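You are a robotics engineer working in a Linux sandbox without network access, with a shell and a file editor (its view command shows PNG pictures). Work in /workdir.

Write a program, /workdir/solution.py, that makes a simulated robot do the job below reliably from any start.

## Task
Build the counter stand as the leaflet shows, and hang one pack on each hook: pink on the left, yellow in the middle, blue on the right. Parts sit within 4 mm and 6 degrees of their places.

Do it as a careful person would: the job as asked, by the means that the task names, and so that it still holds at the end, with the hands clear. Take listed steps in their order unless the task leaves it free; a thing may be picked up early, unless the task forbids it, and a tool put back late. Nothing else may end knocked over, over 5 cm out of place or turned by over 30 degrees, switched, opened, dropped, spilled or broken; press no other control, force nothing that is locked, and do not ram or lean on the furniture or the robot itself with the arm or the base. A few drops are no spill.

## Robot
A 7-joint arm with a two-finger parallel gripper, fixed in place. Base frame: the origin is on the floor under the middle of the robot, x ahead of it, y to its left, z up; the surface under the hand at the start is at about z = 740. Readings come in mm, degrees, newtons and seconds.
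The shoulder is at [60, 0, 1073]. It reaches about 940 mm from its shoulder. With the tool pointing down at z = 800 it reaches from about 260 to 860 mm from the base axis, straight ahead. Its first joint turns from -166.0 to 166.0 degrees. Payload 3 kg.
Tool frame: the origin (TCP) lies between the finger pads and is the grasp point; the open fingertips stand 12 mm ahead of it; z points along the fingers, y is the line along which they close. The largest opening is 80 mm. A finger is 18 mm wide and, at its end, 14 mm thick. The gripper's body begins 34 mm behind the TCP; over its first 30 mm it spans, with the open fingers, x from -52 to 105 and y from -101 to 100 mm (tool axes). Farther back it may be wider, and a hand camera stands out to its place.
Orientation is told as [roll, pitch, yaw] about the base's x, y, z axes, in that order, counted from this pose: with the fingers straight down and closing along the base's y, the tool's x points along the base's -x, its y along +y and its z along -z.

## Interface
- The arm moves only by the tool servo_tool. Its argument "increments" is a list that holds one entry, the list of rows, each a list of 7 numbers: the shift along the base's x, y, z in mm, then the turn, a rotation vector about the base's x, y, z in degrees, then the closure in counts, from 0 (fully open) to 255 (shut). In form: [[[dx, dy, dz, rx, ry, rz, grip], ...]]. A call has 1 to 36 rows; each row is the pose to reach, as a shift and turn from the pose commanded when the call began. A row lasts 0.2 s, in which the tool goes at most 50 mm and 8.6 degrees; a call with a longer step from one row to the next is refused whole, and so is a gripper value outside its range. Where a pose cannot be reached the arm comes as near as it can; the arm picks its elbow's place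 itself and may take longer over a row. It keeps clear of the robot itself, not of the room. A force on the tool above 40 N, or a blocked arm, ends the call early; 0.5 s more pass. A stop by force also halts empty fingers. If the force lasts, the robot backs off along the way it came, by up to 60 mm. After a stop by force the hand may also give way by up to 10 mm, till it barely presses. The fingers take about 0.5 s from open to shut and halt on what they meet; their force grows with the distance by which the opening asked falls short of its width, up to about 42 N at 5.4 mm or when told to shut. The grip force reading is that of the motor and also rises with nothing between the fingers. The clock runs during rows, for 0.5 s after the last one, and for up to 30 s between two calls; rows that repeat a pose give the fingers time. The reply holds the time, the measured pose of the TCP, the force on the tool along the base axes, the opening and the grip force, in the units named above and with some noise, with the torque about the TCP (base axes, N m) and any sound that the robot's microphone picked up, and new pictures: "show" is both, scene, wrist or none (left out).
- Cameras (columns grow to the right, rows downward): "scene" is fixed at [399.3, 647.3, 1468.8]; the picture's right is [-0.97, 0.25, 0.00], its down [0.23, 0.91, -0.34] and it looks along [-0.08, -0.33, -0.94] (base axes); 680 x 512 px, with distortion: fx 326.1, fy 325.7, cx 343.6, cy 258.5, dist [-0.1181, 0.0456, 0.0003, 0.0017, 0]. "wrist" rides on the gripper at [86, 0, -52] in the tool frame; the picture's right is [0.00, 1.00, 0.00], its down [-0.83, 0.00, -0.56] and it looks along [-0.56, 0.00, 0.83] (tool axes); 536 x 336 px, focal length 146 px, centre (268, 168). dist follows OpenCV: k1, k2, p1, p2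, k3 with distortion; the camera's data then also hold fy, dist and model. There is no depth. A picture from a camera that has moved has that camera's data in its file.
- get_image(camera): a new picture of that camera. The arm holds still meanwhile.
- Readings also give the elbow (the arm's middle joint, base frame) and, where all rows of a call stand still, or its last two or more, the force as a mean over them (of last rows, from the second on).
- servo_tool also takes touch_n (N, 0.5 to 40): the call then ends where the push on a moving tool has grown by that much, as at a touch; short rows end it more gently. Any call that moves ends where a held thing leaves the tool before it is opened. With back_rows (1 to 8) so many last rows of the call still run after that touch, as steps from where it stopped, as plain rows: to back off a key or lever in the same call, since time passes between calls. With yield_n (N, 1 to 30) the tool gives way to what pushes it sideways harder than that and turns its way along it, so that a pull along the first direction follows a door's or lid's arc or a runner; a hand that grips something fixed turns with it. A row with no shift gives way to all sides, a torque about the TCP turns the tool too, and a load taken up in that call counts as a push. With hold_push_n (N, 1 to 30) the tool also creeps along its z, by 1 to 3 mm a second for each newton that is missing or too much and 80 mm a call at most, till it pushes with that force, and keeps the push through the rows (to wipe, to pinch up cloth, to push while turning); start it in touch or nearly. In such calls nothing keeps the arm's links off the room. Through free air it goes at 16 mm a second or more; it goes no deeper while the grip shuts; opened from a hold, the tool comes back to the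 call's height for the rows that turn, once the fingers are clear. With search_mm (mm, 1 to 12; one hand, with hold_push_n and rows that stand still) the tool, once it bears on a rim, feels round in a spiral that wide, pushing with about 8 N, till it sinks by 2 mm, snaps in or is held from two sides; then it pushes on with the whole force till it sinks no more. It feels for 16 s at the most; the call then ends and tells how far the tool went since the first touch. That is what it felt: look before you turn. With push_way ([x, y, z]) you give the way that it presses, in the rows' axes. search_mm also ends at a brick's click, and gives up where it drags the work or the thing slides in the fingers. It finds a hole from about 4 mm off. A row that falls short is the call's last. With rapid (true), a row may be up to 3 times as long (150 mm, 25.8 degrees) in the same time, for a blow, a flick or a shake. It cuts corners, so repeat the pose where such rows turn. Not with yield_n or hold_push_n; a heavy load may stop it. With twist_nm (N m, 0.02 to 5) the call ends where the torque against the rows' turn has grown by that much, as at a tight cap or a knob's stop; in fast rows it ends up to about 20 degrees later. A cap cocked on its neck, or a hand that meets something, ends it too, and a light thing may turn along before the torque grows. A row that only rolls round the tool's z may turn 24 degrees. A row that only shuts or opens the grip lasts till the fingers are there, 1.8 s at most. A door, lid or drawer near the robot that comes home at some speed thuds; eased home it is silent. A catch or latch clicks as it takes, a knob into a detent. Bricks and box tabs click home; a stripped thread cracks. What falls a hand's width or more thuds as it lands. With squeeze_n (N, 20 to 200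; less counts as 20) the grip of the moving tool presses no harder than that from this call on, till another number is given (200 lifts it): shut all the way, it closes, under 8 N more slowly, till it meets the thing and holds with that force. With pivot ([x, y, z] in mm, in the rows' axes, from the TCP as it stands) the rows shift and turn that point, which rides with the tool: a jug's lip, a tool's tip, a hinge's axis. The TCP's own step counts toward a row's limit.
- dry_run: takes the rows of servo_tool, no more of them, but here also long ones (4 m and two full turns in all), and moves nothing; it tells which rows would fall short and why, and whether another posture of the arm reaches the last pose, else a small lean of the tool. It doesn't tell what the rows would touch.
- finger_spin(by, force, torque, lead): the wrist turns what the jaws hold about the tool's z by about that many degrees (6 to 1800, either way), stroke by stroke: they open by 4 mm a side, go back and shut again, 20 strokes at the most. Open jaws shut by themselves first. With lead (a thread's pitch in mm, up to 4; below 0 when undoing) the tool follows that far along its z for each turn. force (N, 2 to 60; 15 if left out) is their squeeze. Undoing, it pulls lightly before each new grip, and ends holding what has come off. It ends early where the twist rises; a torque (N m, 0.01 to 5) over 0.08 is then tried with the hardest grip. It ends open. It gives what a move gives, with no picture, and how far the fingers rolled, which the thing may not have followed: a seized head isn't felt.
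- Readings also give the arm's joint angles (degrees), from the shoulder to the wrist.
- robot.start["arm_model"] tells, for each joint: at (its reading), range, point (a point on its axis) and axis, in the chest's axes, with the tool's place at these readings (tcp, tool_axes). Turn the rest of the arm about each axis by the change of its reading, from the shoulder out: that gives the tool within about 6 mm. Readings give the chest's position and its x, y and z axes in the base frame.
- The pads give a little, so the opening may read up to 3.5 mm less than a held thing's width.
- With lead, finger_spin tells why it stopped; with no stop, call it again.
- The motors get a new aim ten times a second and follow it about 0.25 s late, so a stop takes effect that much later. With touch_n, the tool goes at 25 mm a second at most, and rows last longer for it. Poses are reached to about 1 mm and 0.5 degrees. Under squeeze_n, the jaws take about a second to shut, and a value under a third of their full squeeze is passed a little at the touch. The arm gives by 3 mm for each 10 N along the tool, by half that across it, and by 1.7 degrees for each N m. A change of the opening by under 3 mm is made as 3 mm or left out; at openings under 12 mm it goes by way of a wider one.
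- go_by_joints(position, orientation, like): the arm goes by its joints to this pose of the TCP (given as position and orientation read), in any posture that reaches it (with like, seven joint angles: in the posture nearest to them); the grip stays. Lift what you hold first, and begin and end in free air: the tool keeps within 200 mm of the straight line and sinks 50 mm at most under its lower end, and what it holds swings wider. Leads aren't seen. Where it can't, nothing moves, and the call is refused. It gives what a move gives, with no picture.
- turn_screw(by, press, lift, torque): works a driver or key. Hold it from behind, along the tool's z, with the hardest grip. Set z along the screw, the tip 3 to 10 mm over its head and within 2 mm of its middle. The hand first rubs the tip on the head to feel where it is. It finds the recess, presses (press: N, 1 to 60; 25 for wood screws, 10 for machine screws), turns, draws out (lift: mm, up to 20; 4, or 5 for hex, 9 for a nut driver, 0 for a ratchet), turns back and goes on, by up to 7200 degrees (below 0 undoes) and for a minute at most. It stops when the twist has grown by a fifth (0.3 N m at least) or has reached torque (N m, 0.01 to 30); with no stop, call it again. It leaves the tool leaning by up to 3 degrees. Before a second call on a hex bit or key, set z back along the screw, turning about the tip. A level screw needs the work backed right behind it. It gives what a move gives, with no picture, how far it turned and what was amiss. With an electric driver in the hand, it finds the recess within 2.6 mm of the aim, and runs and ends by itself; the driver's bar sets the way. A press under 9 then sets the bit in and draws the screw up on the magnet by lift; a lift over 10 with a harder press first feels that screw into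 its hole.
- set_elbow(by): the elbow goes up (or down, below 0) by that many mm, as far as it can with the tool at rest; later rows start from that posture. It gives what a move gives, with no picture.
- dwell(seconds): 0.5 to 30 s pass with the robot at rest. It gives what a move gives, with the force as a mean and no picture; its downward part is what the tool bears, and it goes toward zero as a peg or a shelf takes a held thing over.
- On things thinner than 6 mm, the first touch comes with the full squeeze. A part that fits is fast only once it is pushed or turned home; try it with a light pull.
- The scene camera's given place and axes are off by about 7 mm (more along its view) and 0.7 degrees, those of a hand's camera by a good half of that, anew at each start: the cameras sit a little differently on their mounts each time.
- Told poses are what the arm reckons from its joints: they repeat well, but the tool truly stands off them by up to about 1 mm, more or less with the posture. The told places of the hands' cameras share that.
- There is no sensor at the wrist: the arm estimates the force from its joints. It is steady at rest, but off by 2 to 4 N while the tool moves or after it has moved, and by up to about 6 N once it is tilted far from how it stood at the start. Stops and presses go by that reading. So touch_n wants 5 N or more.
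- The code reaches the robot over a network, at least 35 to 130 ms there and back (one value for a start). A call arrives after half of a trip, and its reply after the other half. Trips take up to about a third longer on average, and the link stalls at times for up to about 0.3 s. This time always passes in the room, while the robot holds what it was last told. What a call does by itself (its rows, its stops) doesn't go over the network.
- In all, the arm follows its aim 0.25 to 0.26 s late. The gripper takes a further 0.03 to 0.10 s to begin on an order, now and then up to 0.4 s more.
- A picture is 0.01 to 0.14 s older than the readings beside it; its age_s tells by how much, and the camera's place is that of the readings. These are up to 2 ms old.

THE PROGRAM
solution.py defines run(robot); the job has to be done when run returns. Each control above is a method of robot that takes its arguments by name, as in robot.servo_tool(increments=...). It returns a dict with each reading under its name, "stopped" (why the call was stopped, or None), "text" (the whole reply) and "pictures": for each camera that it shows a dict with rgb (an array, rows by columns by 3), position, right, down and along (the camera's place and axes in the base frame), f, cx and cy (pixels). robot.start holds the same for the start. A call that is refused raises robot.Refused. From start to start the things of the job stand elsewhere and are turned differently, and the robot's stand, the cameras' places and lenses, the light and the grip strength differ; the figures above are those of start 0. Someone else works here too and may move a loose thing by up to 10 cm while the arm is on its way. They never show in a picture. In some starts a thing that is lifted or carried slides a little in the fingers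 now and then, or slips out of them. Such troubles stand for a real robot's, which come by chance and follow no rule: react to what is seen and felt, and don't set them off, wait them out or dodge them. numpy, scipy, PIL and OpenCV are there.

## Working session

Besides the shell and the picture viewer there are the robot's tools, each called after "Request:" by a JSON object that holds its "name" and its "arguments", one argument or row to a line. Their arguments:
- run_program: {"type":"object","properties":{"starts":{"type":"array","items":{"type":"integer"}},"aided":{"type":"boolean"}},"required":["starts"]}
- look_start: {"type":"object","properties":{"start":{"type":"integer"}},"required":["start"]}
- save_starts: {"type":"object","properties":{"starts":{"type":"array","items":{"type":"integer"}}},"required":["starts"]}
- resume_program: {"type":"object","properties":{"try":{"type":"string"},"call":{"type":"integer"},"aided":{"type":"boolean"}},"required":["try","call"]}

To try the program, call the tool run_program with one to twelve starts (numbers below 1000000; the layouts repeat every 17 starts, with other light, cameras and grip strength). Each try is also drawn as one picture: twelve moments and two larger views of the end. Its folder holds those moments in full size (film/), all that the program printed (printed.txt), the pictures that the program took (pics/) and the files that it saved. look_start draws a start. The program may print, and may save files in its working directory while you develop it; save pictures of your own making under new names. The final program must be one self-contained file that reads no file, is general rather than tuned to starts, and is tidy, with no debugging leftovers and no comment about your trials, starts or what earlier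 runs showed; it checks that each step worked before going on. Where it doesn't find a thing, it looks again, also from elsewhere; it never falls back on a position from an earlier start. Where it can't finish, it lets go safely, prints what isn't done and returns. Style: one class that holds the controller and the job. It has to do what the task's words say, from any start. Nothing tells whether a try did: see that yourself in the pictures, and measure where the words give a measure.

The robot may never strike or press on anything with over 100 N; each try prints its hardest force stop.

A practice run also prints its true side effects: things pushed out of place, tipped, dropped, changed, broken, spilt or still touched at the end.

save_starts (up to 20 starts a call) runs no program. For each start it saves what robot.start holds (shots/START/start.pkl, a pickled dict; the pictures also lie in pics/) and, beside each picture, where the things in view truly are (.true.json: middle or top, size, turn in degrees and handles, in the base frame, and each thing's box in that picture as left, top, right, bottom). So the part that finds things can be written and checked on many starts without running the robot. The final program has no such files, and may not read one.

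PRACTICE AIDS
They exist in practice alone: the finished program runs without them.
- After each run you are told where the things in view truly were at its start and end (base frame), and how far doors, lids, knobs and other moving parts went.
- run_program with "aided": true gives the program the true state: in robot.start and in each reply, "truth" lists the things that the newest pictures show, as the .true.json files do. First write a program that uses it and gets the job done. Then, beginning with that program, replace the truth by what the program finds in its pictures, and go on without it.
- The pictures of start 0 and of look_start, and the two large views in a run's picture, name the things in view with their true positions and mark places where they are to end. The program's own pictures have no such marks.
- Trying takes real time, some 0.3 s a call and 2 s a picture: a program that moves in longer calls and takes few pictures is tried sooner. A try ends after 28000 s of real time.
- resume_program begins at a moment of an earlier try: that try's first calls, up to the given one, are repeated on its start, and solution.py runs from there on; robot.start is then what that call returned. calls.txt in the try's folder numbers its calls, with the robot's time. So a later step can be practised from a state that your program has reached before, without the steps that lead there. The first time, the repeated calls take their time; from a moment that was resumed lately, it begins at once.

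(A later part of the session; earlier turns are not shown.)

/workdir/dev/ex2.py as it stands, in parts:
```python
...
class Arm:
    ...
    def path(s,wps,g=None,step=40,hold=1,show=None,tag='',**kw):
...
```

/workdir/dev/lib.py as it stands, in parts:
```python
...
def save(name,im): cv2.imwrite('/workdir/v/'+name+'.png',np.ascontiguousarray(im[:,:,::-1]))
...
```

View /tmp/ends.png

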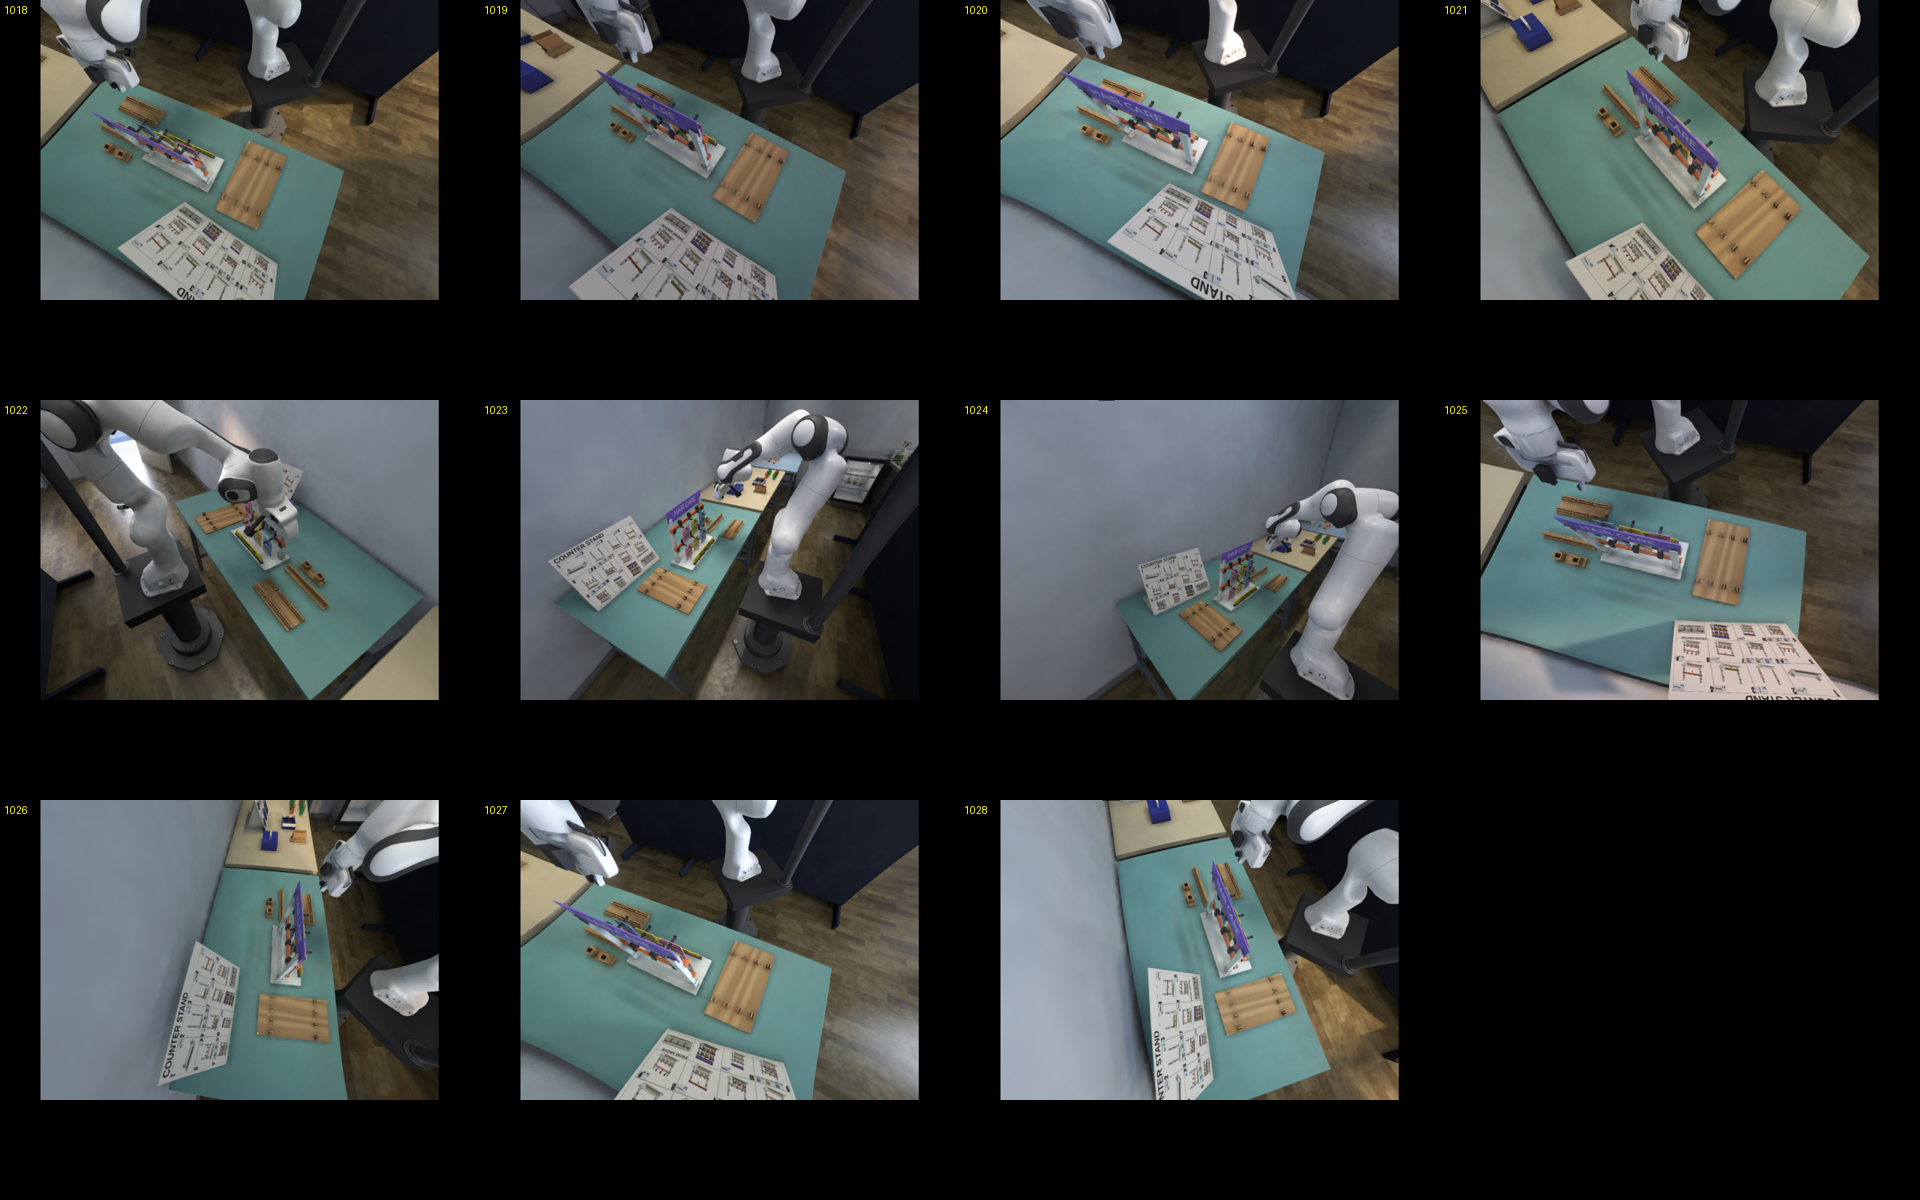

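View /tmp/ends2.png

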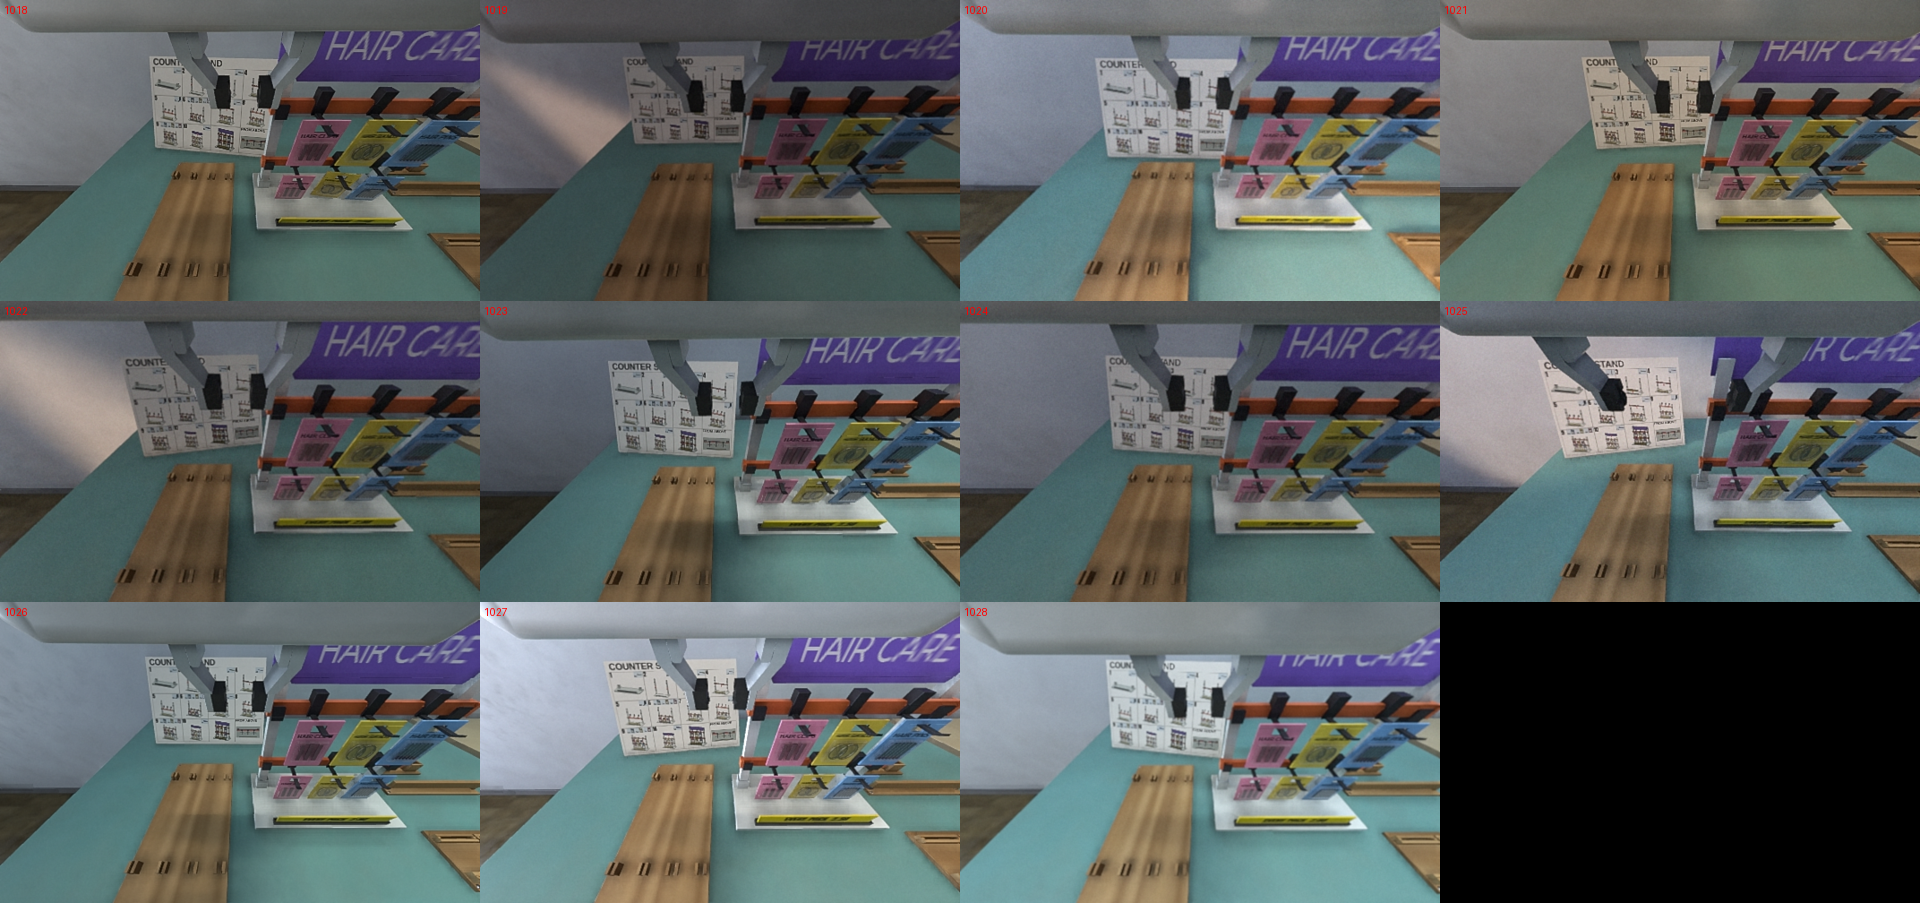

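View /workdir/runs/039_start1018/film.png

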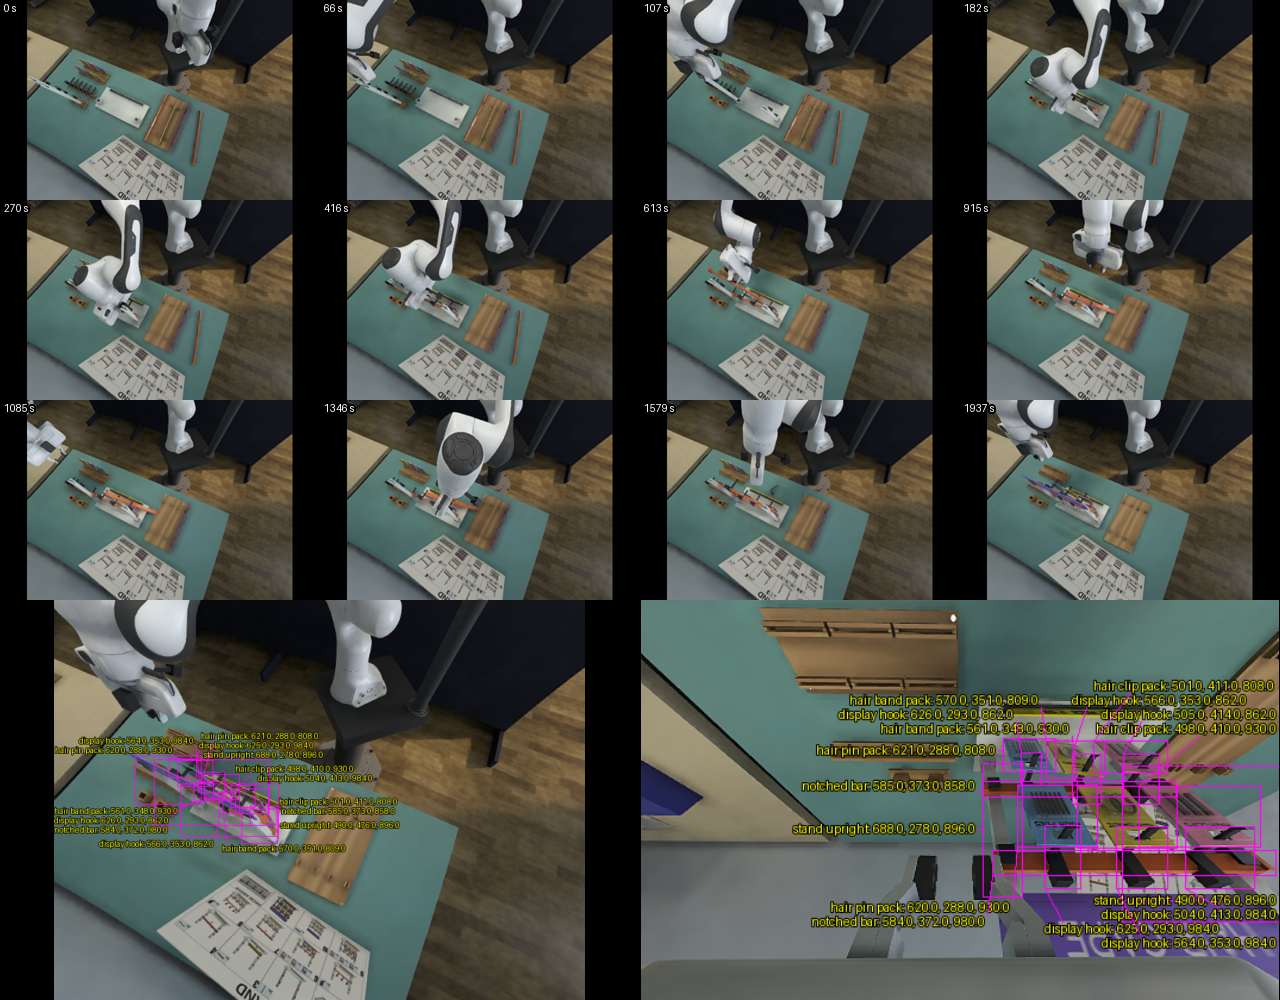

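View /workdir/runs/039_start1024/film.png

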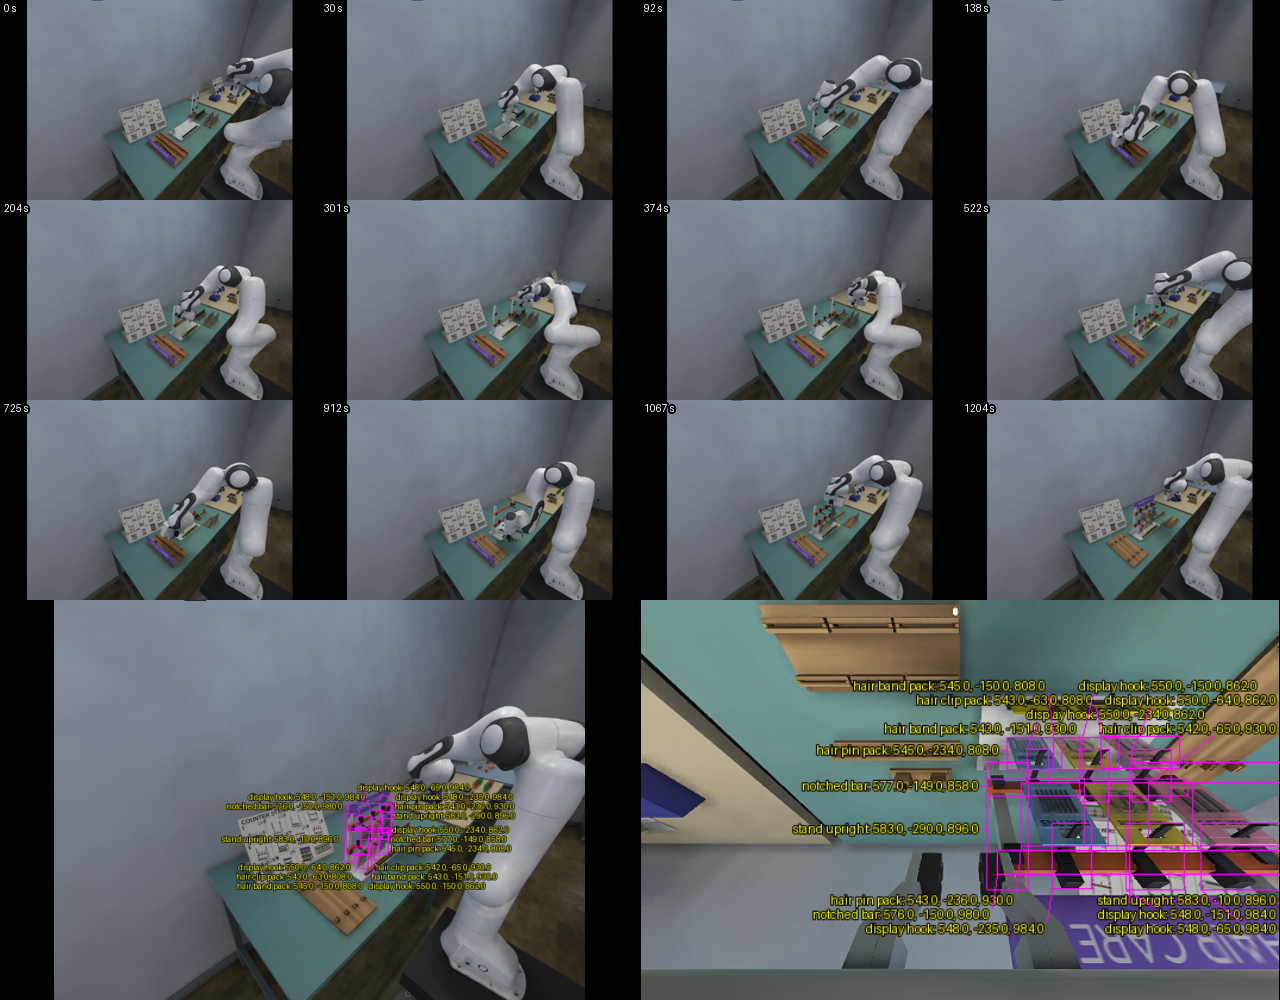

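View /workdir/runs/039_start1025/film.png

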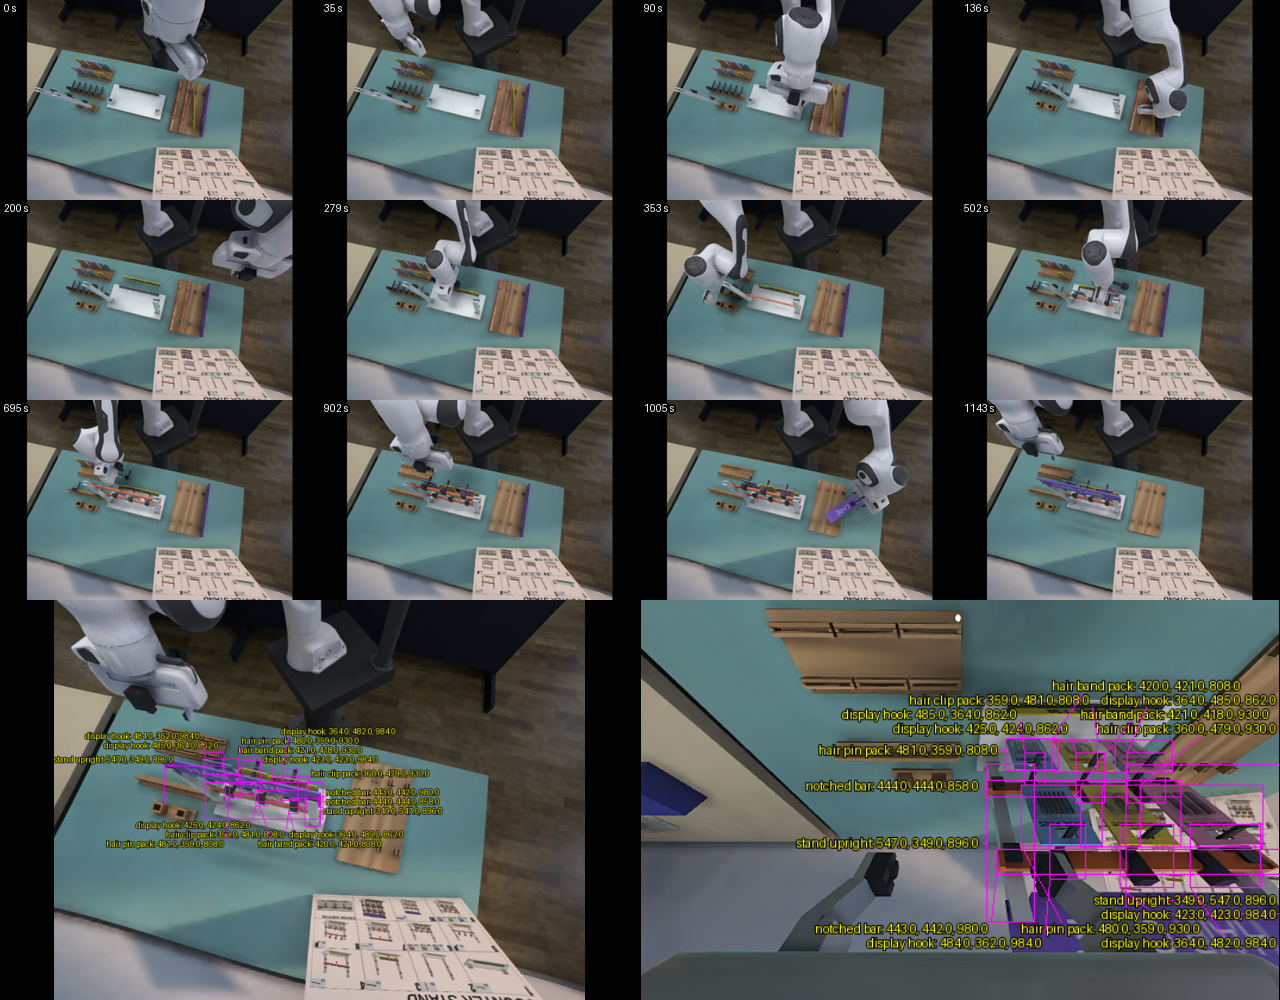

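```bash
cd /workdir; timeout 25 python3 - <<'E'
import glob,os
from PIL import Image, ImageDraw
# pictures taken in a row without handling in between mark a search for a lost part
im=Image.new('RGB',(5*384,4*241)); n=0
for k in range(1019,1029):
    d=f'runs/039_start{k}/'
    calls=[l.split() for l in open(d+'calls.txt')]
    gi=[int(c[0]) for c in calls if c[3]=='get_image']
    ps=sorted(glob.glob(d+'pics/*.png'),key=lambda p:int(os.path.basename(p).split('_')[0]))[2:]
    runs=[[0]]
    for i in range(1,len(gi)):
        runs[-1].append(i) if gi[i]-gi[i-1]<=3 else runs.append([i])
    long=[r for r in runs[1:] if len(r)>=7]
    print(k,[(gi[r[0]],len(r)) for r in long])
    for r in long:
        if n<20:
            t=Image.open(ps[r[4]]).convert('RGB').resize((384,241)); ImageDraw.Draw(t).text((4,4),f'{k} {gi[r[4]]}',fill=(255,0,0)); im.paste(t,((n%5)*384,(n//5)*241)); n+=1
im.save('/tmp/lost.png')
E
```

```text
1019 [(30, 15), (76, 8)]
1020 [(80, 22)]
1021 []
1022 [(69, 21)]
1023 []
1024 [(195, 42), (373, 15), (417, 8)]
1025 [(61, 15), (297, 15), (436, 17), (481, 17)]
1026 [(41, 8)]
1027 []
1028 [(189, 20)]
```

View /tmp/lost.png

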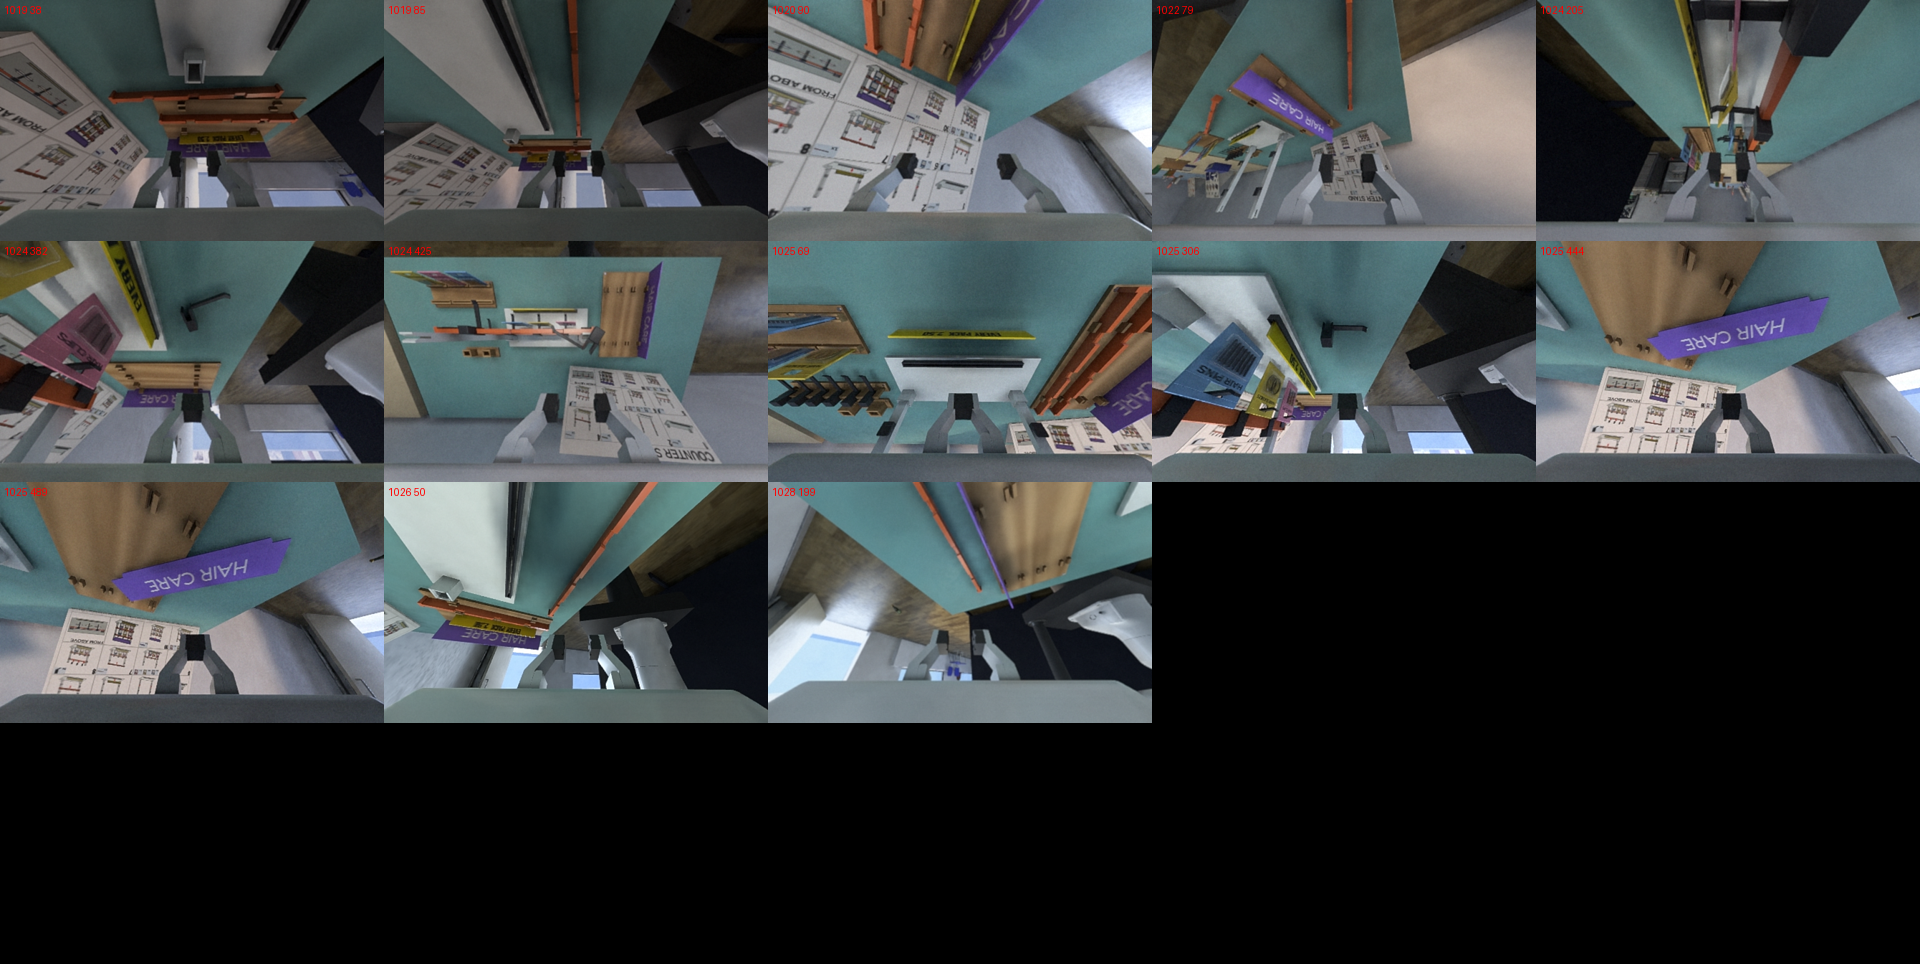

